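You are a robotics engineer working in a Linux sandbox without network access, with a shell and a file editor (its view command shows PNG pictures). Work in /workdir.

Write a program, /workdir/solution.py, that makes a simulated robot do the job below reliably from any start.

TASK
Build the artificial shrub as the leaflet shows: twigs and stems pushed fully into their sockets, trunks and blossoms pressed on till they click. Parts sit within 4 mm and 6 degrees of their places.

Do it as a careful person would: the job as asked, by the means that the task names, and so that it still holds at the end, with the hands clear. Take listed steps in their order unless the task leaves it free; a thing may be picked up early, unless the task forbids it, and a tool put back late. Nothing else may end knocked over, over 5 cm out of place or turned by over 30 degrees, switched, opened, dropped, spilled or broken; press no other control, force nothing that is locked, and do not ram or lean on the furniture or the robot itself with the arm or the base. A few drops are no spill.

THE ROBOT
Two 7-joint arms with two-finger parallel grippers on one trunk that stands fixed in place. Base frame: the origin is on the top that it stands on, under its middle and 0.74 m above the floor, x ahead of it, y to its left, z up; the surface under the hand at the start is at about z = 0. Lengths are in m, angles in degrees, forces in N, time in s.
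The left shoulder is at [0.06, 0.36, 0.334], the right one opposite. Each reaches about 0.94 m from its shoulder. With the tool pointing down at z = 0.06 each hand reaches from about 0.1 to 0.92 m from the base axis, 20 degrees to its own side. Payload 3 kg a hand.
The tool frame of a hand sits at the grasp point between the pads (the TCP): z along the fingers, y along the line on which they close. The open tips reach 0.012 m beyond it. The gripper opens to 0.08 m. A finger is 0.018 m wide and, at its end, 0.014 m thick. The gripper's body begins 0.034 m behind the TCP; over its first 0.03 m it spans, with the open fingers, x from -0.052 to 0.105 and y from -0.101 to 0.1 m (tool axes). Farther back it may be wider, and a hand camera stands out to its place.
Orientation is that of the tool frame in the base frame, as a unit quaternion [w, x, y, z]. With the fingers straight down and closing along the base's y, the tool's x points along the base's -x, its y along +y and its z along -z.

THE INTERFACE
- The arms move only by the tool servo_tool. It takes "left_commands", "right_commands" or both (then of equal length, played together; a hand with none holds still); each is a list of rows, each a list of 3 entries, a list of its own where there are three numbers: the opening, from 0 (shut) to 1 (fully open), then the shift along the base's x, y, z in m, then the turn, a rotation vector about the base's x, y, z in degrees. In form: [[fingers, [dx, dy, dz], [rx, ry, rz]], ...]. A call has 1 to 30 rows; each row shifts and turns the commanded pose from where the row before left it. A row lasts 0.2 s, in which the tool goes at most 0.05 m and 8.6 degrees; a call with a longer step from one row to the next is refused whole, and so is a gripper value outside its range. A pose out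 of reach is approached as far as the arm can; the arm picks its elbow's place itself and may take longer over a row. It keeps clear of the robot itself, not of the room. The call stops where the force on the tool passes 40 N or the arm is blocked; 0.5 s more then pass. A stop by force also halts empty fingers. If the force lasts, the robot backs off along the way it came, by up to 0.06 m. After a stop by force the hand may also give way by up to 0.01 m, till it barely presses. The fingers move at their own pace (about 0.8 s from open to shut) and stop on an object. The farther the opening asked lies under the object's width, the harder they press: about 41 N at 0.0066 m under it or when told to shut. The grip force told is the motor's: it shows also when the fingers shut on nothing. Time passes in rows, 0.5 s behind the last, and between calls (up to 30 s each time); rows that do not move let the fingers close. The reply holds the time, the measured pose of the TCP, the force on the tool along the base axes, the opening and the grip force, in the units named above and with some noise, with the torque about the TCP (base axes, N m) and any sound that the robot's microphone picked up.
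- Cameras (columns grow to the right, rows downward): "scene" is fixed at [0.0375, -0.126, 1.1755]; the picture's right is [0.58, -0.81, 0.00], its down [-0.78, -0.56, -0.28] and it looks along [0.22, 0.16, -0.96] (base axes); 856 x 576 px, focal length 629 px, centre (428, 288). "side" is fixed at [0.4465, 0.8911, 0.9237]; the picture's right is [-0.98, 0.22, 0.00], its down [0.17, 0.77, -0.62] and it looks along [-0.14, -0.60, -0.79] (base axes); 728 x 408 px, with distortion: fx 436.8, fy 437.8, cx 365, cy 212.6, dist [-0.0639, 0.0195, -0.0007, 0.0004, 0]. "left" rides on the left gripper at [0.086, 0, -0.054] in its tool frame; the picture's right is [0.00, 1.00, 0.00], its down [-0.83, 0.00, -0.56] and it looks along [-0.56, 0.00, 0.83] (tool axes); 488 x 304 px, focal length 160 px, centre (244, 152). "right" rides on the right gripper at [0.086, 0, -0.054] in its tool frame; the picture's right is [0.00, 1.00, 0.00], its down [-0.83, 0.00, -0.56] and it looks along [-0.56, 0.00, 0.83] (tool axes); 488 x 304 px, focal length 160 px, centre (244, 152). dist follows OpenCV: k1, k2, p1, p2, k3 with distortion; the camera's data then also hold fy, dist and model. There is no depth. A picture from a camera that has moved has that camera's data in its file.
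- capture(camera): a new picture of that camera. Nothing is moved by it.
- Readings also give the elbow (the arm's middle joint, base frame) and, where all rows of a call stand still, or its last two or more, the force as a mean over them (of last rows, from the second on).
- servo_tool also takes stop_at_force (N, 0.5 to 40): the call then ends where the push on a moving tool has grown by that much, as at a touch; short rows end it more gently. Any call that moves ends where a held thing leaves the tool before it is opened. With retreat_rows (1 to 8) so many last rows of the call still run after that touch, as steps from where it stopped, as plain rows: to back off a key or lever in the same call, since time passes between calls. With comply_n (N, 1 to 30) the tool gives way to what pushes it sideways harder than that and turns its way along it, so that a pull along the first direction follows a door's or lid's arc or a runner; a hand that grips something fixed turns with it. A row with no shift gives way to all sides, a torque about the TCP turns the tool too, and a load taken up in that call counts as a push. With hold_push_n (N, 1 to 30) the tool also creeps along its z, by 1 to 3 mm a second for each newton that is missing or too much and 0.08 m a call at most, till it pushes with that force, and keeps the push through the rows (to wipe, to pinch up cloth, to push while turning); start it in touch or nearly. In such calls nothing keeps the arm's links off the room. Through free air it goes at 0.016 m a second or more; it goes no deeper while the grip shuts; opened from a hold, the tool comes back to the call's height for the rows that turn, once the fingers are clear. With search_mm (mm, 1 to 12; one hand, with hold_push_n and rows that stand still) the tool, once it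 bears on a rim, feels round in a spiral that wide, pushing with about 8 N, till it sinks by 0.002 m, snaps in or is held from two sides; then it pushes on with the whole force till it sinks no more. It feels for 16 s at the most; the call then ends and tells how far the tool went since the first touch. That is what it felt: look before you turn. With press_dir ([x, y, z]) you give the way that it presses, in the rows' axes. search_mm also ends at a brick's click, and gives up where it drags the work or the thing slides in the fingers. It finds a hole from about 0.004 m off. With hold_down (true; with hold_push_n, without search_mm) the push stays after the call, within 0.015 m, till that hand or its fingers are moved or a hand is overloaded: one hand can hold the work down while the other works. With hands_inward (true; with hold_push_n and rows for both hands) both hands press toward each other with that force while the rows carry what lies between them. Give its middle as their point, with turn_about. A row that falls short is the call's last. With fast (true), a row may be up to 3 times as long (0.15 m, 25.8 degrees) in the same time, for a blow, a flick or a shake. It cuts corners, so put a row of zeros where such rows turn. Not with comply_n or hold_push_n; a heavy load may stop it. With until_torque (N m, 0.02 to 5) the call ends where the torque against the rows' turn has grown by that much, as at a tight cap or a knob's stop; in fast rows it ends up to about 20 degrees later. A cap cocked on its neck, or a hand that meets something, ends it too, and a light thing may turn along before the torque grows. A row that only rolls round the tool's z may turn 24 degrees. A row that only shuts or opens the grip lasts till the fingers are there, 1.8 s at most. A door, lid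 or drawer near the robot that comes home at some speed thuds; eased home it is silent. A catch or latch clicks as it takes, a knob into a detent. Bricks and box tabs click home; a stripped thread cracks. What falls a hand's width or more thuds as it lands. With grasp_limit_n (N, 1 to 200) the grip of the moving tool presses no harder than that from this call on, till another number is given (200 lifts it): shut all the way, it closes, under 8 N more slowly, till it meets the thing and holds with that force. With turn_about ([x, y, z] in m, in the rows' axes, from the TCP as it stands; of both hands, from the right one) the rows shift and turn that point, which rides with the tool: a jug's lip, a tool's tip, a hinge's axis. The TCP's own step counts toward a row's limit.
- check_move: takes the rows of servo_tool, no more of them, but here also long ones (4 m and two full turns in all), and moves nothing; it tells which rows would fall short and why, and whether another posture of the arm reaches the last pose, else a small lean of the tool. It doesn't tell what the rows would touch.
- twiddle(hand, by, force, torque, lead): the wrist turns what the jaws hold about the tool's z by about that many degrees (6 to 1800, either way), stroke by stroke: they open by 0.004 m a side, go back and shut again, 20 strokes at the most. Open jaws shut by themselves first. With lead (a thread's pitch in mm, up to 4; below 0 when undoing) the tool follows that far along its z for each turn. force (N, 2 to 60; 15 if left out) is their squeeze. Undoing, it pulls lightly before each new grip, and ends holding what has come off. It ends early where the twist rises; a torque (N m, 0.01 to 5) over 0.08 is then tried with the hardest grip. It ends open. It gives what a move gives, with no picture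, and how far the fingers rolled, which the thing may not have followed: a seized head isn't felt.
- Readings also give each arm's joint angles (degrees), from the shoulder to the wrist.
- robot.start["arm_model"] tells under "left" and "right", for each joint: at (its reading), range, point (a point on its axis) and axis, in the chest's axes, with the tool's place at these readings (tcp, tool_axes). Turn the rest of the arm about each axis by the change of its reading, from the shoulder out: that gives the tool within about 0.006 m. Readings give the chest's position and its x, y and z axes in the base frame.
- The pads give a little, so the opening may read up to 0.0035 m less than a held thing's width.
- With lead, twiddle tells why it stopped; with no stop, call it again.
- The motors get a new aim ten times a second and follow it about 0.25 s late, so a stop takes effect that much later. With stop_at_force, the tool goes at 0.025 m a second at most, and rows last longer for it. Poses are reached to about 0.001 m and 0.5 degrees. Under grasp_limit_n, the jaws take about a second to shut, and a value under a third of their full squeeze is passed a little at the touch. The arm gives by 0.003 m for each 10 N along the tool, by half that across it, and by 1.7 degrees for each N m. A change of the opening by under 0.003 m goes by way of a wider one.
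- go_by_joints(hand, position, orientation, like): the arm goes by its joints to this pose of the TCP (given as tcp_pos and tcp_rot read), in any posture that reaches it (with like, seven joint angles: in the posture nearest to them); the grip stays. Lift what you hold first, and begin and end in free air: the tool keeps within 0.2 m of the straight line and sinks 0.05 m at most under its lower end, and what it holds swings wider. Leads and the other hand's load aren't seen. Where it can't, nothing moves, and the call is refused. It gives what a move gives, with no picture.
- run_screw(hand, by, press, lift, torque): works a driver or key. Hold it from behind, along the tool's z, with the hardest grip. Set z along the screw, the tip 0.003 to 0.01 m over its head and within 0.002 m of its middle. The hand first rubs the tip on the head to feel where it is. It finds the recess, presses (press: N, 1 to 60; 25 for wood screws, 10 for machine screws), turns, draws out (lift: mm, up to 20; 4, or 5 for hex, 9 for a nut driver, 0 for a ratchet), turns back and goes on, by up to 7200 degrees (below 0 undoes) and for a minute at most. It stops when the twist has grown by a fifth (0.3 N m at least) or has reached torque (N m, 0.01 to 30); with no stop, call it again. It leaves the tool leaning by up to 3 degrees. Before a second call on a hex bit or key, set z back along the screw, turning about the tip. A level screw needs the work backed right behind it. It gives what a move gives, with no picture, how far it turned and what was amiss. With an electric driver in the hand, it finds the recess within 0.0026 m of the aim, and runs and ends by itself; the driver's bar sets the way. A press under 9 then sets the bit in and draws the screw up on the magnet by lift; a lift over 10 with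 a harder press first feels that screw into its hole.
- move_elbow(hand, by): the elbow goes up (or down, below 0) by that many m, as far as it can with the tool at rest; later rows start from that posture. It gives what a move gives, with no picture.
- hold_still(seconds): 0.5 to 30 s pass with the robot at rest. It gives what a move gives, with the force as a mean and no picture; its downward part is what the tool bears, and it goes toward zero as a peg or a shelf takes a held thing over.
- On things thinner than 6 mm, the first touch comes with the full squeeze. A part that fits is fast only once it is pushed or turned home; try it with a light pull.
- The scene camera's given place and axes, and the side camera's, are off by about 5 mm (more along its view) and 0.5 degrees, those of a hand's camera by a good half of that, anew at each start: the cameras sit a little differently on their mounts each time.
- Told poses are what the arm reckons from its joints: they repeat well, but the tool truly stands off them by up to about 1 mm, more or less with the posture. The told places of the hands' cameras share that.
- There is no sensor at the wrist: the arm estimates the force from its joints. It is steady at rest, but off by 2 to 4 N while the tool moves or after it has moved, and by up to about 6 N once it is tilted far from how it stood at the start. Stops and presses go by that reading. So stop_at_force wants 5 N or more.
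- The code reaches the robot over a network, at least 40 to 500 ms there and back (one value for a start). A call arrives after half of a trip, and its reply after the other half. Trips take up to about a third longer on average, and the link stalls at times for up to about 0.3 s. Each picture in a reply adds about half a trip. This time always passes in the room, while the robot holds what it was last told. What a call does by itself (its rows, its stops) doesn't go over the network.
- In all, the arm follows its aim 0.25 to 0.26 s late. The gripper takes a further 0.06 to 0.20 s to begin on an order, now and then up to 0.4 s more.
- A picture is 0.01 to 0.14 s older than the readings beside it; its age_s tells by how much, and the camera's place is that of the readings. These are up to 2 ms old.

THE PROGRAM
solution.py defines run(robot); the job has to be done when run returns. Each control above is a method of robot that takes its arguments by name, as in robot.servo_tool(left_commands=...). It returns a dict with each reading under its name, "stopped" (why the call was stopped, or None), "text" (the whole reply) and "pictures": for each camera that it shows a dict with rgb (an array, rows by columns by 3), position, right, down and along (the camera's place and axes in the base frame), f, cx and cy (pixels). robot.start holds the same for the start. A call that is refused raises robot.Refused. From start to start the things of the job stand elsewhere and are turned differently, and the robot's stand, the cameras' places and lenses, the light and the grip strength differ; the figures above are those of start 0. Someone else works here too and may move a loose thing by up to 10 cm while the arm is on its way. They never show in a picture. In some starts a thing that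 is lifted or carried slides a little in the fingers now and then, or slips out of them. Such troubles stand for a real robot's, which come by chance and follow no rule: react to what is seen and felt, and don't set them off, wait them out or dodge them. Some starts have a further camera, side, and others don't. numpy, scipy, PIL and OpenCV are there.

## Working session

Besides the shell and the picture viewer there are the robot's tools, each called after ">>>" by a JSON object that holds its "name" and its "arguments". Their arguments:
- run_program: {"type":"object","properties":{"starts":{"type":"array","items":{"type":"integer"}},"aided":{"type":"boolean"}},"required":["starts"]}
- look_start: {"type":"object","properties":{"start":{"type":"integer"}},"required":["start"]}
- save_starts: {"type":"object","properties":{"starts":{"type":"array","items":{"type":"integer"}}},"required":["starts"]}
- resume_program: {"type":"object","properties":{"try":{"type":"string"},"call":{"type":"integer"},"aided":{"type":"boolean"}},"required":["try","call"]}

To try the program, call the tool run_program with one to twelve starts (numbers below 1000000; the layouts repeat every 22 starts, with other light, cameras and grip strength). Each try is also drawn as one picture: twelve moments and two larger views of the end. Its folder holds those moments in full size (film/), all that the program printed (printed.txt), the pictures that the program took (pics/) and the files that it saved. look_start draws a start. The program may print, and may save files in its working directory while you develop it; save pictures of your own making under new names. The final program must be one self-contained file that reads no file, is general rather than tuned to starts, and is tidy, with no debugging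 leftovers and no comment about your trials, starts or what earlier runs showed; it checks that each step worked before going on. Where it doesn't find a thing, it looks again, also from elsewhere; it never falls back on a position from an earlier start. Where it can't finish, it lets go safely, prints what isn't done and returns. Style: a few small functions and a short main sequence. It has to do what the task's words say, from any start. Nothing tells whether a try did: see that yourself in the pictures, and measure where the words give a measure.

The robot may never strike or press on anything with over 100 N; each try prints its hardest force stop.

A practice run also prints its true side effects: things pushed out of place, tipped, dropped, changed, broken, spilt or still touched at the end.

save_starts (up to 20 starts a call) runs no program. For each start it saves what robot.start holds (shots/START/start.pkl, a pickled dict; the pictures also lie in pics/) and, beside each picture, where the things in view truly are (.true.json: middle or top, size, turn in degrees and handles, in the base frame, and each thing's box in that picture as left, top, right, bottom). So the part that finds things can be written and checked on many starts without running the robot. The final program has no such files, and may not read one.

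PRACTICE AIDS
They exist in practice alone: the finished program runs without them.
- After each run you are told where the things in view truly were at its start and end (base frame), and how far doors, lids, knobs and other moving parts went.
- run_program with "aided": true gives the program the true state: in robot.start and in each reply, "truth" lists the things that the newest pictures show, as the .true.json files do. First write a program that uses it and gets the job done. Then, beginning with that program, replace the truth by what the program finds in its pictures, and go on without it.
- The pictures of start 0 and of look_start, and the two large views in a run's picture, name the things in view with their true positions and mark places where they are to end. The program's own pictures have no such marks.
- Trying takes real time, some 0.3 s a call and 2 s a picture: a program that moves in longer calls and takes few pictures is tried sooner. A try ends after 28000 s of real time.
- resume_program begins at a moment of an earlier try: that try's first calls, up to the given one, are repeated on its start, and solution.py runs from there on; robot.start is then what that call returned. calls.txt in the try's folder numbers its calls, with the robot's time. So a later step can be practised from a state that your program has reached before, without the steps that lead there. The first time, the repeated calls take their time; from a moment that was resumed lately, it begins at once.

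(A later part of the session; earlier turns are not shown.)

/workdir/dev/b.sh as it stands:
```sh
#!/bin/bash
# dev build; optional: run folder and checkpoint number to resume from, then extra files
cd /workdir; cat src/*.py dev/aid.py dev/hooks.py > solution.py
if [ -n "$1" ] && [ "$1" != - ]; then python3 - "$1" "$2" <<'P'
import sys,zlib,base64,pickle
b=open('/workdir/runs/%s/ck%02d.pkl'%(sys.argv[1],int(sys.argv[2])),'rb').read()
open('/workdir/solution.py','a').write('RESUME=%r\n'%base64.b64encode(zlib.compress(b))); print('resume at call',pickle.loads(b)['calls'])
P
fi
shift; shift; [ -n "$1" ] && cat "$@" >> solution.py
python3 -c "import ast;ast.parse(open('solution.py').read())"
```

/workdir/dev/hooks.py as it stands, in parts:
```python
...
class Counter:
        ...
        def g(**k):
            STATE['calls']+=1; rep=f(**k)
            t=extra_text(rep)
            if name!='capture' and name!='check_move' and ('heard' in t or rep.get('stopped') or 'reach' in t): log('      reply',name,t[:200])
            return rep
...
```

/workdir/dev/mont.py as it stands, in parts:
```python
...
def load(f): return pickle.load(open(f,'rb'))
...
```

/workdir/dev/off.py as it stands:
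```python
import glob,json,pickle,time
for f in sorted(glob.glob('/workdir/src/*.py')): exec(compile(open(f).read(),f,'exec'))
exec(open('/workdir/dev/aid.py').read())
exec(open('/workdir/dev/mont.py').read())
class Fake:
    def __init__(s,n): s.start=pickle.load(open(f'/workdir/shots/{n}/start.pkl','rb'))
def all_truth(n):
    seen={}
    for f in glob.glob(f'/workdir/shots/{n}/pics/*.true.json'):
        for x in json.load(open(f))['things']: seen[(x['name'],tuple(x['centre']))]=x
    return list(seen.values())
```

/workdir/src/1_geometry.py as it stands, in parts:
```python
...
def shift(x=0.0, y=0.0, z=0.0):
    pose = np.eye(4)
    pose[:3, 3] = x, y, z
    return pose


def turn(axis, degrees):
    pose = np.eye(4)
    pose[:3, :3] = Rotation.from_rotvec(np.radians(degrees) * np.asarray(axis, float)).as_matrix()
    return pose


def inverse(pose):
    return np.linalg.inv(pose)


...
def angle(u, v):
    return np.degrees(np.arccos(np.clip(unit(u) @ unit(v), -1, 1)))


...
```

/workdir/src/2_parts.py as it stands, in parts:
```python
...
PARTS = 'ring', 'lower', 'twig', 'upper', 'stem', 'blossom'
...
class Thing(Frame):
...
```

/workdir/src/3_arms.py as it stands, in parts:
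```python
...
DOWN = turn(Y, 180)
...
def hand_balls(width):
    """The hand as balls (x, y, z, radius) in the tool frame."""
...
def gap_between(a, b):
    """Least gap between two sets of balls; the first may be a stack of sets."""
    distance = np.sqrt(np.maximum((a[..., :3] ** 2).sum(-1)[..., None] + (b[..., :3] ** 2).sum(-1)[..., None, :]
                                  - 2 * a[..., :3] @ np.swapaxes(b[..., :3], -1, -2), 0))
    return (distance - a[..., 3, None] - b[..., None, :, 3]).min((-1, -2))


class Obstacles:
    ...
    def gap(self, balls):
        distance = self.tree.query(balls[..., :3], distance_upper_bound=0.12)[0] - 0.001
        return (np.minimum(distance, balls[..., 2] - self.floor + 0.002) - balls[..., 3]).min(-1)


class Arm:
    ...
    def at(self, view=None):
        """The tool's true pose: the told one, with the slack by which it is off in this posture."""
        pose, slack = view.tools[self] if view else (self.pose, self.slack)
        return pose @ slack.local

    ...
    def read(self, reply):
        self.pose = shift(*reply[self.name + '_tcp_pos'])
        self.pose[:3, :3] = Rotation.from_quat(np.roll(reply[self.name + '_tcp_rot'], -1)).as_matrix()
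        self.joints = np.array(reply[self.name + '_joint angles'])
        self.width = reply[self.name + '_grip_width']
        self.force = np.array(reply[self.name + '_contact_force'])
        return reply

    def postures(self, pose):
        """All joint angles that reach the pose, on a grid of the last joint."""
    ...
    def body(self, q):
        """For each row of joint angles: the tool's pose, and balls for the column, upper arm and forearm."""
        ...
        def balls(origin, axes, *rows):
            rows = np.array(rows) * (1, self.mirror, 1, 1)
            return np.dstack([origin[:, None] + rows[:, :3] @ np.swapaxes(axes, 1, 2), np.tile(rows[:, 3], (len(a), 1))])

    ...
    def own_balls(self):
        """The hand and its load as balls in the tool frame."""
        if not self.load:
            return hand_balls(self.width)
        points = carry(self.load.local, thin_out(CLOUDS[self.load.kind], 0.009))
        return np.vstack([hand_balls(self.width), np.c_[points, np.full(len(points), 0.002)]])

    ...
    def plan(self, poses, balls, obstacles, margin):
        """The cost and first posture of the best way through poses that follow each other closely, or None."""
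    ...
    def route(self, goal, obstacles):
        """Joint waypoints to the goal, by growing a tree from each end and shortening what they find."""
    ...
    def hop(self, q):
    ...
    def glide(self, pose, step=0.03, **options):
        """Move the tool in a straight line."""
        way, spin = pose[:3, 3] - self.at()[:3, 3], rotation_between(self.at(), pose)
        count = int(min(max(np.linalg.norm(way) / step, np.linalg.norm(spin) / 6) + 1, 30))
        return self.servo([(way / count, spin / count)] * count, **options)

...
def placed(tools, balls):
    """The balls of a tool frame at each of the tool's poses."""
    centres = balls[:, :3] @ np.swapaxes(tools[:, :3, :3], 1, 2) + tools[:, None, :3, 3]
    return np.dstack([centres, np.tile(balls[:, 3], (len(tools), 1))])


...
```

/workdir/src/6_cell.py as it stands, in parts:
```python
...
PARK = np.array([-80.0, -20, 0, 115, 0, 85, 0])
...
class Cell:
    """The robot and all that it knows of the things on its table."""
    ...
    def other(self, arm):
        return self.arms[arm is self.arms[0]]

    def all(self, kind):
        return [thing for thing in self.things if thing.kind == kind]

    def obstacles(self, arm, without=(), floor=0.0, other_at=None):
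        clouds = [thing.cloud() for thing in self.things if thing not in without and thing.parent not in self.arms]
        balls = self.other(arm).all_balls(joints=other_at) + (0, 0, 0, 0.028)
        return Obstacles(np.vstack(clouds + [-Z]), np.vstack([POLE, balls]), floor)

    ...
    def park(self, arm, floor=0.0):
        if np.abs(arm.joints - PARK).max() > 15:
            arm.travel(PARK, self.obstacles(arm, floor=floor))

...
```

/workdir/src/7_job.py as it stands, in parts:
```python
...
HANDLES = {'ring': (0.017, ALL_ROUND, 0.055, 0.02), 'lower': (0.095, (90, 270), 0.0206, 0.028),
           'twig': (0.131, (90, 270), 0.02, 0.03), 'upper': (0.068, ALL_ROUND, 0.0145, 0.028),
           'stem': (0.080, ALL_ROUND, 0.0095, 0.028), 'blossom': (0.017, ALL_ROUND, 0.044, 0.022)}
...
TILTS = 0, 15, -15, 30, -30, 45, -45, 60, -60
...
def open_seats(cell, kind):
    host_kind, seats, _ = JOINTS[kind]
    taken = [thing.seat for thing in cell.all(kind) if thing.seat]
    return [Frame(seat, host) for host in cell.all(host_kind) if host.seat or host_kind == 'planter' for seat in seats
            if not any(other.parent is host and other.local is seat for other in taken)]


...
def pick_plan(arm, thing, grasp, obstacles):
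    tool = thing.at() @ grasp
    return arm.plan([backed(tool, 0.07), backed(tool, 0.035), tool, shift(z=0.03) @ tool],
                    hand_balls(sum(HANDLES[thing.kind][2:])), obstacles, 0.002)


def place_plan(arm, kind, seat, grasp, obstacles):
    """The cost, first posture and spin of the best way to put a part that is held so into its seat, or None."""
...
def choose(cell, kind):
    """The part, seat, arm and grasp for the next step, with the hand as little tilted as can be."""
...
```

```bash
cd /workdir && python3 - <<'E'
exec(open('/workdir/dev/off.py').read())
L=load('dev/layouts.pkl')
for n,y in {1:.1,4:-.05,5:.05,10:.05,14:.05,16:-.05,18:.05}.items(): L[n].append(('planter',shift(.32,y,0)@turn(Z,-90)))
pickle.dump(L,open('dev/layouts.pkl','wb'))
E
cat > dev/p4.py <<'E'
exec(open('/workdir/dev/off.py').read())
import sys
L=load('/workdir/dev/layouts.pkl'); LOG=[]
def log(*a): LOG.append(a)
def world(n):
    cell=Cell(Fake(n)); cell.things=[Thing(k,p.copy()) for k,p in L[n]]
    for a in cell.arms: a.joints=PARK.copy(); a.pose=a.body(PARK)[0][0]
    return cell
def job(n):
    cell=world(n); out=[]; t0=time.time()
    for kind in PARTS:
        while open_seats(cell,kind):
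            try:
                thing,seat,arm,grasp=choose(cell,kind)
                spin=place_plan(arm,kind,seat,grasp,cell.obstacles(arm,[thing],other_at=PARK))[2]
                out.append('%s%s%.0f'%(kind[:2],arm.name[0].upper(),angle(grasp[:3,2],-Z)))
            except Trouble:
                thing=[t for t in cell.all(kind) if not t.parent][0]; seat=open_seats(cell,kind)[0]; spin=0; out.append('%s:FAIL%s'%(kind,thing.at()[:2,3].round(2)))
            thing.parent,thing.seat,thing.local=seat.parent,seat,seat.local@turn(Z,spin)
    print(n,'%.0fs'%(time.time()-t0),*out,flush=True)
if __name__=='__main__':
    for n in sys.argv[1:]: job(int(n))
E
export OMP_NUM_THREADS=1 OPENBLAS_NUM_THREADS=1
(python3 dev/p4.py $(seq 0 10) > tmp/o1 2>&1 &  python3 dev/p4.py $(seq 11 21) > tmp/o2 2>&1; wait); cat tmp/o1 tmp/o2
```

```text
0 16s riR0 lower:FAIL[0.18 0.46] twR15 twL0 twL0 twL30 upR0 stL45 stR0 stL15 blL15 blL0 blossom:FAIL[ 0.05 -0.23]
1 23s riR0 loR15 twR0 twL0 twL30 twL15 upR15 stL15 stL0 stR15 blR15 blL15 blL15
2 17s riR0 loR0 twR0 twR0 twR0 twL15 upL15 stR45 stR0 stem:FAIL[ 0.15 -0.21] blL0 blR0 blR15
3 14s riR0 loL60 twR0 twL0 twR15 twL30 upL60 stL0 stL15 stR0 blR15 blL0 blR0
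4 12s riR0 loR15 twR0 twR30 twL0 twL15 upL0 stL0 stL15 stR0 blL0 blR0 blR15
5 14s riL0 loR15 twL0 twR0 twL15 twL15 upL15 stR15 stL0 stR0 blL15 blR0 blR15
6 16s riR0 loR15 twR0 twR0 twL0 twR0 upR0 stR0 stR45 stR15 blossom:FAIL[ 0.17 -0.18] blossom:FAIL[ 0.44 -0.23] blossom:FAIL[ 0.22 -0.3 ]
7 17s riR0 lower:FAIL[0.16 0.5 ] twR0 twR30 twL0 twL30 upper:FAIL[0.44 0.2 ] stR0 stL0 stR0 blR15 blL0 blR15
8 15s riL0 loL45 twL0 twR0 twL0 twL30 upR0 stL60 stR0 stL15 blR45 blL0 blR45
9 16s riL0 loR15 twR0 twL0 twL15 twL30 upR15 stL0 stL0 stR45 blL15 blR0 blR15
10 25s riL15 loR0 twR0 twR0 twR15 twL15 upR15 stR0 stL0 stL30 blR0 blL15 blR0
11 17s riR15 loL30 twR0 twL0 twL0 twL30 upL0 stL60 stL0 stL0 blR0 blL0 blossom:FAIL[ 0.04 -0.09]
12 18s riR0 lower:FAIL[0.09 0.21] twR0 twL0 twL15 twL45 upR0 stL0 stL0 stL45 blR45 blL0 blL0
13 16s riR15 loL30 twL0 twR0 twL15 twL15 upper:FAIL[0.21 0.08] stR60 stL0 stR0 blL0 blL0 blR15
14 21s riR0 loR30 twL0 twR0 twL15 twL45 upR15 stR0 stL0 stL30 blR15 blL0 blR0
15 18s riR0 loL0 twR0 twR0 twR0 twL15 upR0 stR30 stR30 stR15 blR15 blossom:FAIL[ 0.21 -0.16] blossom:FAIL[ 0.18 -0.27]
16 27s riL0 loR0 twR0 twL0 twR15 twL30 upR0 stL0 stR0 stR30 blL15 blR15 blossom:FAIL[ 0.18 -0.42]
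17 15s riL0 loR0 twL0 twL0 twL0 twL30 upL0 stR0 stL0 stL15 blL15 blR45 blL15
18 33s riL15 loR15 twL0 twR0 twR15 twL15 upR0 stR15 stL0 stR0 blR0 blL30 blR15
19 29s riR0 loR15 twL0 twR0 twL60 twL15 upL0 stR0 stL0 stR0 blL0 blR0 blossom:FAIL[0.12 0.05]
20 19s riR0 lower:FAIL[0.15 0.16] twL0 twR0 twR0 twig:FAIL[0.35 0.29] upL0 stL15 stL15 stR15 blR0 blR0 blossom:FAIL[ 0.21 -0.25]
21 16s riL0 loR15 twL0 twR0 twL45 twL15 upR0 stL15 stL0 stR0 blR15 blL15 blossom:FAIL[ 0.28 -0.07]
```

```bash
cd /workdir && cat > dev/p5.py <<'E'
__name__='x'
exec(open('/workdir/dev/p4.py').read())
def parts(arm,q,balls,ob):
    tool,column,upper,fore=arm.body(q); hand=placed(tool,balls)
    return np.array([ob.gap(hand),ob.gap(fore)-.01,gap_between(np.hstack([upper,fore,hand]),ob.balls)-.012,gap_between(hand,np.hstack([column,upper]))-.03,gap_between(fore[:,3:],column)-.02,gap_between(hand[:,balls[:,2]>-.12],fore[:,:6])+.02])
def diag(cell,thing):
    h,_,w,o=HANDLES[thing.kind]; res=[]
    for arm in cell.arms:
        ob=cell.obstacles(arm,[thing],other_at=PARK); best=[]
        for tilt in TILTS:
            for az in range(0,360,15):
                if thing.kind in('twig','lower') and az%180!=90: continue
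                T=thing.at()@shift(z=h)@turn(Z,az)@DOWN@turn(Y,tilt); q=arm.postures(T)
                if len(q): g=parts(arm,q[::3],hand_balls(w+o),ob); i=g.min(0).argmax(); best.append((min(g[:,i].min(),.01),-abs(tilt),tilt,az,g[:,i],bool(pick_plan(arm,thing,inverse(thing.at())@T,ob))))
        if best: b=max(best,key=lambda b:b[:2]); res.append('%s t%d a%d %s ok-tilts %s'%(arm.name,b[2],b[3],np.minimum(b[4]*1000,99).round().astype(int),sorted({x[2] for x in best if x[5]})))
        G=lambda t:shift(z=h)@DOWN@turn(Y,t)
        res.append('place '+str([[t for t in TILTS if place_plan(arm,thing.kind,s,G(t),ob)] for s in open_seats(cell,thing.kind)]).replace(' ',''))
    print(thing.kind,thing.at()[:2,3].round(3),*res,sep='\n     ')
for n in map(int,sys.argv[1:]):
    cell=world(n); print('layout',n,'pot',cell.all('planter')[0].at()[:2,3].round(2))
    for kind in PARTS:
        while open_seats(cell,kind):
            try: thing,seat,arm,grasp=choose(cell,kind); spin=place_plan(arm,kind,seat,grasp,cell.obstacles(arm,[thing],other_at=PARK))[2]
            except Trouble: thing=[t for t in cell.all(kind) if not t.parent][0]; seat=open_seats(cell,kind)[0]; spin=0; diag(cell,thing)
            thing.parent,thing.seat,thing.local=seat.parent,seat,seat.local@turn(Z,spin)
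E
export OMP_NUM_THREADS=1 OPENBLAS_NUM_THREADS=1
(python3 dev/p5.py 0 2 6 11 > tmp/o1 2>&1 &  python3 dev/p5.py 15 16 19 20 21 > tmp/o2 2>&1; wait); cat tmp/o1 tmp/o2
```

```text
layout 0 pot [0.32 0.15]
lower
     [0.18  0.461]
     left t-60 a270 [ -2  99  99 -16 -22  99] ok-tilts []
     place [[0,15,-15,30,-30,45,-45,60,-60]]
     right t60 a90 [ 40  32 -26  99  99  99] ok-tilts []
     place [[0,15,-15,30,-30,45,-45,60,-60]]
blossom
     [ 0.046 -0.23 ]
     left t-30 a120 [ 6 99 -4 99 99 99] ok-tilts []
     place [[15,-15,30,-30,45,-45,60,-60]]
     right t-30 a120 [ 6 97 49  6 99 99] ok-tilts []
     place [[-30,45,-45,60,-60]]
layout 2 pot [ 0.32 -0.15]
stem
     [ 0.146 -0.214]
     left t60 a75 [17 17 29 99 99 99] ok-tilts []
     place [[30,-30,45,-45,60]]
     right t45 a90 [16 99 18 11 57 98] ok-tilts []
     place [[15,-15,30,-30,45,-45,60]]
layout 6 pot [ 0.32 -0.15]
blossom
     [ 0.166 -0.178]
     left t-30 a225 [ 5 28 10 99 99 99] ok-tilts []
     place [[0,15,-15,30,-30,45,-45,60,-60],[15,-15,30,-30,45,-45,60,-60],[0,15,-15,30,-30,45,-45,60,-60]]
     right t-30 a240 [ 5 57 39  6 55 99] ok-tilts [-30]
     place [[0,15,-15,30,-30,45,-45,60,-60],[30,-30,45,-45,60,-60],[0,15,-15,30,-30,45,-45,60,-60]]
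blossom
     [ 0.439 -0.233]
     left t30 a225 [ 0 -5 99 99 99 99] ok-tilts []
     place [[15,-15,30,-30,45,-45,60,-60],[0,15,-15,30,-30,45,-45,60,-60]]
     right t0 a345 [ 6 26 99 99 99 99] ok-tilts [30]
     place [[30,-30,45,-45,60,-60],[0,15,-15,30,-30,45,-45,60,-60]]
blossom
     [ 0.218 -0.301]
     left t-15 a15 [  3 -14 -18  99  99  99] ok-tilts []
     place [[0,15,-15,30,-30,45,-45,60,-60]]
     right t0 a75 [ 5 21 99 10  8 99] ok-tilts []
     place [[0,15,-15,30,-30,45,-45,60,-60]]
layout 11 pot [0.32 0.15]
blossom
     [ 0.038 -0.091]
     left t30 a270 [ 6 99  6 99 99 99] ok-tilts []
     place [[15,-15,30,-30,45,-45,60,-60]]
     right t-30 a135 [ 6 99  9 28 78 99] ok-tilts []
     place [[-30,45,-45,60,-60]]
layout 15 pot [ 0.32 -0.15]
blossom
     [ 0.206 -0.162]
     left t45 a285 [ 6  7 43 99 99 99] ok-tilts []
     place [[-30,45,-45,60,-60],[0,15,-15,30,-30,45,-45,60,-60]]
     right t45 a300 [ 6 53 31 39 65 99] ok-tilts []
     place [[15,-15,30,-30,45,-45,60,-60],[0,15,-15,30,-30,45,-45,60,-60]]
blossom
     [ 0.184 -0.271]
     left t60 a90 [-19  -7   7  99  99  99] ok-tilts []
     place [[0,15,-15,30,-30,45,-45,60,-60]]
     right t0 a255 [ 7  0 99 -2 45 99] ok-tilts []
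     place [[0,15,-15,30,-30,45,-45,60,-60]]
layout 16 pot [ 0.32 -0.05]
blossom
     [ 0.177 -0.42 ]
     left t45 a75 [  6 -14 -21  99  99  99] ok-tilts []
     place [[0,15,-15,30,-30,45,-45,60,-60]]
     right t-30 a210 [ 6 77 99  9 99 99] ok-tilts [45]
     place [[15,-15,30,-30,45,-45,60,-60]]
layout 19 pot [0.32 0.05]
blossom
     [0.12  0.046]
     left t45 a255 [ 6 12 16 77 21 99] ok-tilts [45]
     place [[0,15,-15,30,-30,45,-45,60,-60]]
     right t45 a270 [ 6 21  7 99 99 99] ok-tilts []
     place [[0,15,-15,30,-30,45,-45,60,-60]]
layout 20 pot [ 0.32 -0.15]
lower
     [0.154 0.162]
     left t30 a270 [-49 -19 -15 -75 -10  99] ok-tilts []
     place [[0,15,-15,30,-30,45,-45,60,-60]]
     right t30 a270 [-49 -51 -85  99  99  84] ok-tilts []
     place [[0,15,-15,30,-30,45,-45,60,-60]]
twig
     [0.345 0.287]
     left t0 a90 [94 99 99 96 41 99] ok-tilts [-60, -45, -30, -15, 0, 15, 30, 45, 60]
     place [[]]
     right t0 a90 [94 99 37 99 99 99] ok-tilts [-60, -45, -30, -15, 0, 15, 30, 45, 60]
     place [[]]
blossom
     [ 0.206 -0.254]
     left t45 a225 [-16 -11 -15  99  99  99] ok-tilts []
     place [[0,15,-15,30,-30,45,-45,60,-60]]
     right t60 a225 [-12  44  99   0  47  99] ok-tilts []
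     place [[0,15,-15,30,-30,45,-45,60,-60]]
layout 21 pot [0.32 0.05]
blossom
     [ 0.278 -0.068]
     left t-30 a105 [ 6  8 67 99 99 99] ok-tilts []
     place [[15,-15,30,-30,45,-45,60,-60]]
     right t-30 a120 [ 6 46 15 79 86 99] ok-tilts []
     place [[0,15,-15,30,-30,45,-45,60,-60]]
```

```bash
cd /workdir && bash dev/b.sh
```

```text
(no output)
```

>>> {"name": "run_program", "arguments": {"starts": [4,9], "aided": true}}

```text
start 4: the program crashed; ended at 149 s after 85 calls; force stops 0; side effects: fc moss is still touched; picture: runs/024_start4/film.png
truly, at the start (base frame, m): green moss ring middle [0.271, -0.426, 0.008], turned -88.0 degrees; leafy twig middle [0.432, 0.435, 0.076], turned 174.0 degrees; leafy twig middle [0.169, 0.009, 0.076], turned 123.0 degrees; leafy twig middle [0.392, 0.241, 0.076], turned 163.0 degrees; leafy twig middle [0.485, -0.039, 0.076], turned -132.0 degrees; flower stem middle [0.242, -0.298, 0.045], turned 21.0 degrees; flower stem middle [0.451, -0.206, 0.045], turned -173.0 degrees; flower stem middle [0.376, -0.53, 0.045], turned 64.0 degrees; long lower trunk middle [0.098, 0.194, 0.053], turned -162.0 degrees; short upper trunk middle [0.269, 0.342, 0.04], turned -130.0 degrees; pink camellia blossom middle [0.162, -0.165, 0.015], turned -21.0 degrees; pink camellia blossom middle [0.188, -0.451, 0.015], turned 169.0 degrees; pink camellia blossom middle [0.454, -0.378, 0.015], turned -106.0 degrees; leaflet middle [0.618, -0.39, 0.133], turned -89.0 degrees; leaflet middle [0.896, 0.3, 0.133], turned 90.0 degrees; stem block middle [0.36, -0.29, 0.013], turned -90.0 degrees
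truly, at the end (base frame, m): green moss ring middle [0.484, -0.141, 0.239], turned -58.0 degrees; leafy twig middle [0.432, 0.435, 0.076], turned 174.0 degrees; leafy twig middle [0.169, 0.009, 0.076], turned 123.0 degrees; leafy twig middle [0.392, 0.241, 0.076], turned 163.0 degrees; leafy twig middle [0.485, -0.039, 0.076], turned -132.0 degrees; flower stem middle [0.242, -0.298, 0.045], turned 21.0 degrees; flower stem middle [0.451, -0.206, 0.045], turned -173.0 degrees; flower stem middle [0.376, -0.53, 0.045], turned 64.0 degrees; long lower trunk middle [0.098, 0.194, 0.053], turned -162.0 degrees; short upper trunk middle [0.269, 0.342, 0.04], turned -130.0 degrees; pink camellia blossom middle [0.162, -0.165, 0.015], turned -21.0 degrees; pink camellia blossom middle [0.188, -0.451, 0.015], turned 169.0 degrees; pink camellia blossom middle [0.454, -0.378, 0.015], turned -106.0 degrees; weighted white planter middle [0.32, -0.05, 0.04], turned -90.0 degrees; stem block middle [0.36, -0.29, 0.013], turned -90.0 degrees; leaflet middle [0.618, -0.39, 0.133], turned -89.0 degrees
  31 calibrated 0.63
  35     settle twig [0.88 0.37 0.33]
  35     settle twig [0.86 0.37 0.36]
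  36     settle twig [0.77 0.42 0.34]
  36     settle twig [0.87 0.4  0.44]
  37     settle stem [0.78 0.55]
  37     settle stem [0.79 0.57]
  37     settle blossom [0.86 0.65]
  38     settle blossom [0.83 0.63]
  38     settle ring [0.81]
  38     settle stem [0.81 0.63]
  38     settle blossom [0.75 0.56]
  43     settle lower [0.82 0.23]
  44     settle upper [0.77]
  73 calibrated 0.80
  74 slot -88.13557162207043
  74 slot -88.40538166915569
  74 CHECKPOINT 1 call 63
  74 things 18 missing []
  74 chose ring [ 0.271 -0.426  0.001] tilts (0,)
  82     settle ring [0.78]
  82        before grasp ring err [0.2 0.  0.8] tilt 1/0 | 
  84   width 0.0548
  86     settle ring [0.77]
  86   in hand [ 0.1  0.3 -0.8  1.   0.8 -2.5]
  86        lifted ring err [0.1 0.7 0.7] tilt 1/0 | 
  89 refused it found no way there; nothing moved [  26.5   11.2  -57.7  160.9 -139.7  -16.5  -16.9] [ 22.  -3. -48. 153. -78.   7. -46.]
  91 refused it found no way there; nothing moved [  28.5    9.6  -52.6  157.8 -129.7  -15.1  -13.2] [ 37.   3. -48. 154. -61.   6. -27.]
  94 refused it found no way there; nothing moved [  62.9   -5.7  -49.5  142.4 -119.5   -9.6  -22.7] [ 67.  -3. -34. 150. -55.   8. -34.]
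  95 refused it found no way there; nothing moved [  62.9   -5.7  -49.5  142.4 -119.5   -9.6  -22.7] [ 67.  -3. -34. 150. -55.   8. -34.]
  95 refused it found no way there; nothing moved [  62.9   -5.7  -49.5  142.4 -119.5   -9.6  -22.7] [ 67.  -3. -34. 150. -55.   8. -34.]
  96 refused it found no way there; nothing moved [  62.9   -5.7  -49.5  142.4 -119.5   -9.6  -22.7] [ 67.  -3. -34. 150. -55.   8. -34.]
Traceback (most recent call last):
  File "solution.py", line 1113, in run
    put_in(cell, arm, seat)
    ~~~~~~^^^^^^^^^^^^^^^^^
  File "solution.py", line 1073, in put_in
    arm.travel(plan[1], obstacles)
    ~~~~~~~~~~^^^^^^^^^^^^^^^^^^^^
  File "solution.py", line 424, in travel
    raise Trouble(f'the {self.name} arm did not get to its place')
<run_path>.Trouble: the right arm did not get to its place

start 9: the program crashed; ended at 179 s after 113 calls; force stops 0; side effects: fc trunk is still touched; picture: runs/024_start9/film.png
truly, at the start (base frame, m): green moss ring middle [0.453, -0.29, 0.008], turned 10.0 degrees; leafy twig middle [0.385, 0.488, 0.076], turned -146.0 degrees; leafy twig middle [0.551, 0.251, 0.076], turned 120.0 degrees; leafy twig middle [0.46, -0.06, 0.076], turned -94.0 degrees; leafy twig middle [0.37, 0.082, 0.086], turned -45.0 degrees; flower stem middle [0.212, -0.21, 0.045], turned -11.0 degrees; flower stem middle [0.356, -0.298, 0.055], turned -49.0 degrees; flower stem middle [0.135, -0.486, 0.045], turned 144.0 degrees; long lower trunk middle [0.257, 0.343, 0.053], turned -108.0 degrees; short upper trunk middle [0.144, 0.195, 0.04], turned 59.0 degrees; pink camellia blossom middle [0.166, 0.033, 0.015], turned 161.0 degrees; pink camellia blossom middle [0.165, -0.074, 0.015], turned -27.0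 degrees; pink camellia blossom middle [0.452, -0.418, 0.015], turned 45.0 degrees; weighted white planter middle [0.32, -0.05, 0.04], turned -90.0 degrees; leaflet middle [0.607, -0.362, 0.133], turned -88.0 degrees; stem block middle [0.356, -0.298, 0.013], turned -94.0 degrees
truly, at the end (base frame, m): green moss ring middle [0.321, -0.05, 0.074], turned -32.0 degrees; leafy twig middle [0.385, 0.488, 0.076], turned -146.0 degrees; leafy twig middle [0.551, 0.251, 0.076], turned 120.0 degrees; leafy twig middle [0.46, -0.06, 0.076], turned -94.0 degrees; leafy twig middle [0.37, 0.082, 0.086], turned -45.0 degrees; flower stem middle [0.212, -0.21, 0.045], turned -11.0 degrees; flower stem middle [0.356, -0.298, 0.055], turned -49.0 degrees; flower stem middle [0.135, -0.486, 0.045], turned 144.0 degrees; long lower trunk middle [0.32, -0.05, 0.143], turned -88.0 degrees; short upper trunk middle [0.144, 0.195, 0.04], turned 59.0 degrees; pink camellia blossom middle [0.166, 0.033, 0.015], turned 161.0 degrees; pink camellia blossom middle [0.165, -0.074, 0.015], turned -27.0 degrees; pink camellia blossom middle [0.452, -0.418, 0.015], turned 45.0 degrees; weighted white planter middle [0.32, -0.05, 0.04], turned -90.0 degrees; trunk block middle [0.24, 0.18, 0.015], turned -90.0 degrees; stem block middle [0.356, -0.298, 0.013], turned -94.0 degrees
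1.5] tilt 1/0 | 
  89   measured 0.46 [ 0.2 -0.2 48.3] tilt 1.6
  89        measured ring err [-1.   0.4  1.3] tilt 2/1 | planter err [-0.4  0.4 -0. ] tilt 0/0
  90   watcher None
  91   measured 0.48 [-0.4 -0.1 26. ] tilt 0.4
  91        measured ring err [-0.4  0.   0. ] tilt 0/2 | planter err [-0.5  0.4 -0. ] tilt 0/0
  92   measured 0.48 [-0.2  0.3 18.7] tilt 0.7
  92        measured ring err [-0.7  0.1  1.7] tilt 1/1 | planter err [-0.5  0.3 -0. ] tilt 0/0
  94     at 14.4 F -0.6 [-1.5  0.5 -0.6] 
  95     at 12.2 F -1.1 [ 0.6 -0.4 -1.1] 
  96     at 10.5 F 0.9 [-0.7  1.   0.9] 
  97     at 6.3 F -0.3 [ 0.  -1.1 -0.3] 
  98     at 2.4 F 0.3 [-1.  -1.1  0.3] 
  99     at 1.9 F 0.9 [-0.8  1.1  0.9] 
 100     at 1.6 F 4.9 [-0.9 -0.2  4.9] 
 101   measured 0.50 [ 0.1 -0.1  1.6] tilt 2.0
 101        measured ring err [-1.7  0.6  1.6] tilt 2/0 | planter err [-0.7  0.2  0. ] tilt 0/0
 103   measured 0.49 [0.2 0.7 2.1] tilt 1.8
 103        measured ring err [-1.7  0.8  2.1] tilt 2/0 | planter err [-0.3  0.5  0. ] tilt 0/0
 103 CHECKPOINT 2 call 98
 103 chose lower [0.257 0.344 0.   ] tilts (30, -30)
 107     settle lower [0.72]
 107        before grasp lower err [-0.1  0.2  0.6] tilt 0/0 | 
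 109   width 0.0206
 111     settle lower [0.71]
 111   in hand [-0.5 -0.2  1.4 -0.6  0.4  0.1]
 111        lifted lower err [ 0.  -0.2  1.5] tilt 1/0 | 
 117   measured 0.52 [ 0.   0.7 57.4] tilt 0.3
 117        measured lower err [-0.5  0.1  1.4] tilt 0/0 | planter err [ 0.3 -0.2  0. ] tilt 0/0
Traceback (most recent call last):
  File "solution.py", line 1113, in run
    put_in(cell, arm, seat)
    ~~~~~~^^^^^^^^^^^^^^^^^
  File "solution.py", line 1077, in put_in
    watched = watch(cell, arm, seat)
  File "solution.py", line 1049, in watch
    return cell.look_from(watcher, eyes, mouth, obstacles)
           ~~~~~~~~~~~~~~^^^^^^^^^^^^^^^^^^^^^^^^^^^^^^^^^
  File "solution.py", line 856, in look_from
    arm.travel(min(plans, key=lambda plan: plan[0])[1], obstacles)
    ~~~~~~~~~~^^^^^^^^^^^^^^^^^^^^^^^^^^^^^^^^^^^^^^^^^^^^^^^^^^^^
  File "solution.py", line 407, in travel
    way = self.route(goal, obstacles)
  File "solution.py", line 392, in route
    raise Trouble(f'no free way for the {self.name} arm')
<run_path>.Trouble: no free way for the left arm
```

```bash
cd /workdir && cat > dev/e20.py <<'E'
def run(robot):
    global RANDOM
    RANDOM=np.random.default_rng(int(robot.start['left_tcp_pos'][0]*1e4))
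    cell=Cell(robot); rec=[]
    cell.things=[Thing('leaflet',shift(.58,y)@turn(Z,-90)) for y in(-.2,-.5)]
    for a in cell.arms: a.glide(shift(z=.38-a.pose[2,3])@a.pose)
    t0=time.time()
    try:
      for arm in cell.arms:
        cell.park(cell.other(arm),.25); ob=cell.obstacles(arm,floor=.18); s=np.sign(arm.shoulder[1]); t1=time.time()
        while time.time()-t1<110:
            pose=shift(RANDOM.uniform(.08,.5),s*RANDOM.uniform(-.25,.6),RANDOM.uniform(.2,.35))@turn(Z,RANDOM.uniform(0,360))@turn(Y,RANDOM.uniform(0,70))@turn(Z,RANDOM.uniform(0,360))@DOWN
            p=arm.plan([pose],arm.own_balls(),ob,.003)
            if not p: continue
            try: way=arm.route(p[1],ob)
            except Trouble: print('noroute'); continue
            for q in way:
                a=arm.joints; c=time.time()
                try: arm.hop(q); rec.append((arm.name,a,q,arm.joints,arm.pose,cell.other(arm).joints))
                except robot.Refused as e: rec.append((arm.name,a,q,None,str(e),cell.other(arm).joints)); break
                if np.abs(arm.joints-q).max()>10: break
    finally: pickle.dump((rec,robot.start['arm_model']),open('hops.pkl','wb')); print(len(rec),sum(r[3] is None for r in rec))
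E
bash dev/b.sh - - dev/e20.py; python3 -c "
import pickle;s=pickle.load(open('shots/0/start.pkl','rb'));print(s['arm_model']['left']['range'],s['arm_model']['right']['range'])"
```

```text
[[-164.0, 164.0], [-99.0, 99.0], [-164.0, 164.0], [6.0, 174.0], [-164.0, 164.0], [-33.0, 179.0], [-209.0, 119.0]] [[-164.0, 164.0], [-99.0, 99.0], [-164.0, 164.0], [6.0, 174.0], [-164.0, 164.0], [-33.0, 179.0], [-209.0, 119.0]]
```

>>> {"name": "run_program", "arguments": {"starts": [4,9,10,12], "aided": true}}

```text
start 4: the program ran to its end; ended at 511 s after 173 calls; force stops 0; side effects: none; picture: runs/025_start4/film.png
truly, at the start (base frame, m): green moss ring middle [0.271, -0.426, 0.008], turned -88.0 degrees; leafy twig middle [0.432, 0.435, 0.076], turned 174.0 degrees; leafy twig middle [0.169, 0.009, 0.076], turned 123.0 degrees; leafy twig middle [0.392, 0.241, 0.076], turned 163.0 degrees; leafy twig middle [0.485, -0.039, 0.076], turned -132.0 degrees; flower stem middle [0.242, -0.298, 0.045], turned 21.0 degrees; flower stem middle [0.451, -0.206, 0.045], turned -173.0 degrees; flower stem middle [0.376, -0.53, 0.045], turned 64.0 degrees; long lower trunk middle [0.098, 0.194, 0.053], turned -162.0 degrees; short upper trunk middle [0.269, 0.342, 0.04], turned -130.0 degrees; pink camellia blossom middle [0.162, -0.165, 0.015], turned -21.0 degrees; pink camellia blossom middle [0.188, -0.451, 0.015], turned 169.0 degrees; pink camellia blossom middle [0.454, -0.378, 0.015], turned -106.0 degrees; leaflet middle [0.618, -0.39, 0.133], turned -89.0 degrees; leaflet middle [0.896, 0.3, 0.133], turned 90.0 degrees; stem block middle [0.36, -0.29, 0.013], turned -90.0 degrees
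truly, at the end (base frame, m): green moss ring middle [0.271, -0.426, 0.008], turned -88.0 degrees; leafy twig middle [0.432, 0.435, 0.076], turned 174.0 degrees; leafy twig middle [0.169, 0.009, 0.076], turned 123.0 degrees; leafy twig middle [0.392, 0.241, 0.076], turned 163.0 degrees; leafy twig middle [0.485, -0.039, 0.076], turned -132.0 degrees; flower stem middle [0.242, -0.298, 0.045], turned 21.0 degrees; flower stem middle [0.451, -0.206, 0.045], turned -173.0 degrees; flower stem middle [0.376, -0.53, 0.045], turned 64.0 degrees; long lower trunk middle [0.098, 0.194, 0.053], turned -162.0 degrees; short upper trunk middle [0.269, 0.342, 0.04], turned -130.0 degrees; pink camellia blossom middle [0.162, -0.165, 0.015], turned -21.0 degrees; pink camellia blossom middle [0.188, -0.451, 0.015], turned 169.0 degrees; pink camellia blossom middle [0.454, -0.378, 0.015], turned -106.0 degrees; weighted white planter middle [0.32, -0.05, 0.04], turned -90.0 degrees; trunk block middle [0.24, 0.18, 0.015], turned -90.0 degrees; stem block middle [0.36, -0.29, 0.013], turned -90.0 degrees
167 0

start 9: the program ran to its end; ended at 501 s after 186 calls; force stops 0; side effects: none; picture: runs/025_start9/film.png
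truly, at the start (base frame, m): green moss ring middle [0.453, -0.29, 0.008], turned 10.0 degrees; leafy twig middle [0.385, 0.488, 0.076], turned -146.0 degrees; leafy twig middle [0.551, 0.251, 0.076], turned 120.0 degrees; leafy twig middle [0.46, -0.06, 0.076], turned -94.0 degrees; leafy twig middle [0.37, 0.082, 0.086], turned -45.0 degrees; flower stem middle [0.212, -0.21, 0.045], turned -11.0 degrees; flower stem middle [0.356, -0.298, 0.055], turned -49.0 degrees; flower stem middle [0.135, -0.486, 0.045], turned 144.0 degrees; long lower trunk middle [0.257, 0.343, 0.053], turned -108.0 degrees; short upper trunk middle [0.144, 0.195, 0.04], turned 59.0 degrees; pink camellia blossom middle [0.166, 0.033, 0.015], turned 161.0 degrees; pink camellia blossom middle [0.165, -0.074, 0.015], turned -27.0 degrees; pink camellia blossom middle [0.452, -0.418, 0.015], turned 45.0 degrees; weighted white planter middle [0.32, -0.05, 0.04], turned -90.0 degrees; leaflet middle [0.607, -0.362, 0.133], turned -88.0 degrees; stem block middle [0.356, -0.298, 0.013], turned -94.0 degrees
truly, at the end (base frame, m): green moss ring middle [0.453, -0.29, 0.008], turned 10.0 degrees; leafy twig middle [0.385, 0.488, 0.076], turned -146.0 degrees; leafy twig middle [0.551, 0.251, 0.076], turned 120.0 degrees; leafy twig middle [0.46, -0.06, 0.076], turned -94.0 degrees; leafy twig middle [0.37, 0.082, 0.086], turned -45.0 degrees; flower stem middle [0.212, -0.21, 0.045], turned -11.0 degrees; flower stem middle [0.356, -0.298, 0.055], turned -49.0 degrees; flower stem middle [0.135, -0.486, 0.045], turned 144.0 degrees; long lower trunk middle [0.257, 0.343, 0.053], turned -108.0 degrees; short upper trunk middle [0.144, 0.195, 0.04], turned 59.0 degrees; pink camellia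 blossom middle [0.166, 0.033, 0.015], turned 161.0 degrees; pink camellia blossom middle [0.165, -0.074, 0.015], turned -27.0 degrees; pink camellia blossom middle [0.452, -0.418, 0.015], turned 45.0 degrees; stem block middle [0.356, -0.298, 0.013], turned -94.0 degrees; leaflet middle [0.607, -0.362, 0.133], turned -88.0 degrees
181 0

start 10: the program ran to its end; ended at 527 s after 167 calls; force stops 0; side effects: none; picture: runs/025_start10/film.png
truly, at the start (base frame, m): green moss ring middle [0.208, -0.268, 0.008], turned 175.0 degrees; leafy twig middle [0.34, 0.342, 0.076], turned -133.0 degrees; leafy twig middle [0.517, 0.391, 0.076], turned 105.0 degrees; leafy twig middle [0.473, 0.24, 0.086], turned -41.0 degrees; leafy twig middle [0.479, 0.148, 0.086], turned -41.0 degrees; flower stem middle [0.238, -0.361, 0.045], turned -178.0 degrees; flower stem middle [0.497, -0.008, 0.045], turned -104.0 degrees; flower stem middle [0.129, -0.129, 0.045], turned -110.0 degrees; long lower trunk middle [0.179, 0.127, 0.053], turned -79.0 degrees; short upper trunk middle [0.137, 0.235, 0.04], turned 14.0 degrees; pink camellia blossom middle [0.255, -0.099, 0.015], turned 110.0 degrees; pink camellia blossom middle [0.177, -0.023, 0.015], turned -69.0 degrees; pink camellia blossom middle [0.406, -0.379, 0.015], turned -149.0 degrees; leaflet middle [0.614, -0.304, 0.133], turned -91.0 degrees; twig block middle [0.47, 0.286, 0.013], turned -86.0 degrees; stem block middle [0.36, -0.19, 0.013], turned -90.0 degrees
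truly, at the end (base frame, m): green moss ring middle [0.208, -0.268, 0.008], turned 175.0 degrees; leafy twig middle [0.34, 0.342, 0.076], turned -133.0 degrees; leafy twig middle [0.517, 0.391, 0.076], turned 105.0 degrees; leafy twig middle [0.473, 0.24, 0.086], turned -41.0 degrees; leafy twig middle [0.479, 0.148, 0.086], turned -41.0 degrees; flower stem middle [0.238, -0.361, 0.045], turned -178.0 degrees; flower stem middle [0.497, -0.008, 0.045], turned -104.0 degrees; flower stem middle [0.129, -0.129, 0.045], turned -110.0 degrees; long lower trunk middle [0.179, 0.127, 0.053], turned -79.0 degrees; short upper trunk middle [0.137, 0.235, 0.04], turned 14.0 degrees; pink camellia blossom middle [0.255, -0.099, 0.015], turned 110.0 degrees; pink camellia blossom middle [0.177, -0.023, 0.015], turned -69.0 degrees; pink camellia blossom middle [0.406, -0.379, 0.015], turned -149.0 degrees; leaflet middle [0.614, -0.304, 0.133], turned -91.0 degrees; stem block middle [0.36, -0.19, 0.013], turned -90.0 degrees
160 0

start 12: the program ran to its end; ended at 507 s after 178 calls; force stops 0; side effects: none; picture: runs/025_start12/film.png
truly, at the start (base frame, m): green moss ring middle [0.325, -0.46, 0.008], turned 90.0 degrees; leafy twig middle [0.221, 0.408, 0.076], turned -25.0 degrees; leafy twig middle [0.435, 0.28, 0.076], turned 47.0 degrees; leafy twig middle [0.407, 0.113, 0.076], turned 97.0 degrees; leafy twig middle [0.49, -0.005, 0.076], turned -162.0 degrees; flower stem middle [0.123, -0.093, 0.045], turned -99.0 degrees; flower stem middle [0.227, -0.364, 0.045], turned -179.0 degrees; flower stem middle [0.398, -0.282, 0.045], turned 153.0 degrees; long lower trunk middle [0.094, 0.212, 0.053], turned -60.0 degrees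; short upper trunk middle [0.186, 0.149, 0.04], turned 89.0 degrees; pink camellia blossom middle [0.249, -0.199, 0.015], turned 132.0 degrees; pink camellia blossom middle [0.068, -0.174, 0.015], turned 8.0 degrees; pink camellia blossom middle [0.167, -0.18, 0.015], turned 83.0 degrees; leaflet middle [0.592, -0.379, 0.133], turned -93.0 degrees; stem block middle [0.353, -0.279, 0.013], turned -85.0 degrees; weighted white planter middle [0.32, -0.05, 0.04], turned -90.0 degrees
truly, at the end (base frame, m): green moss ring middle [0.325, -0.46, 0.008], turned 90.0 degrees; leafy twig middle [0.221, 0.408, 0.076], turned -25.0 degrees; leafy twig middle [0.435, 0.28, 0.076], turned 47.0 degrees; leafy twig middle [0.407, 0.113, 0.076], turned 97.0 degrees; leafy twig middle [0.49, -0.005, 0.076], turned -162.0 degrees; flower stem middle [0.123, -0.093, 0.045], turned -99.0 degrees; flower stem middle [0.227, -0.364, 0.045], turned -179.0 degrees; flower stem middle [0.398, -0.282, 0.045], turned 153.0 degrees; long lower trunk middle [0.094, 0.212, 0.053], turned -60.0 degrees; short upper trunk middle [0.186, 0.149, 0.04], turned 89.0 degrees; pink camellia blossom middle [0.249, -0.199, 0.015], turned 132.0 degrees; pink camellia blossom middle [0.068, -0.174, 0.015], turned 8.0 degrees; pink camellia blossom middle [0.167, -0.18, 0.015], turned 83.0 degrees; weighted white planter middle [0.32, -0.05, 0.04], turned -90.0 degrees; stem block middle [0.353, -0.279, 0.013], turned -85.0 degrees
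172 0
```

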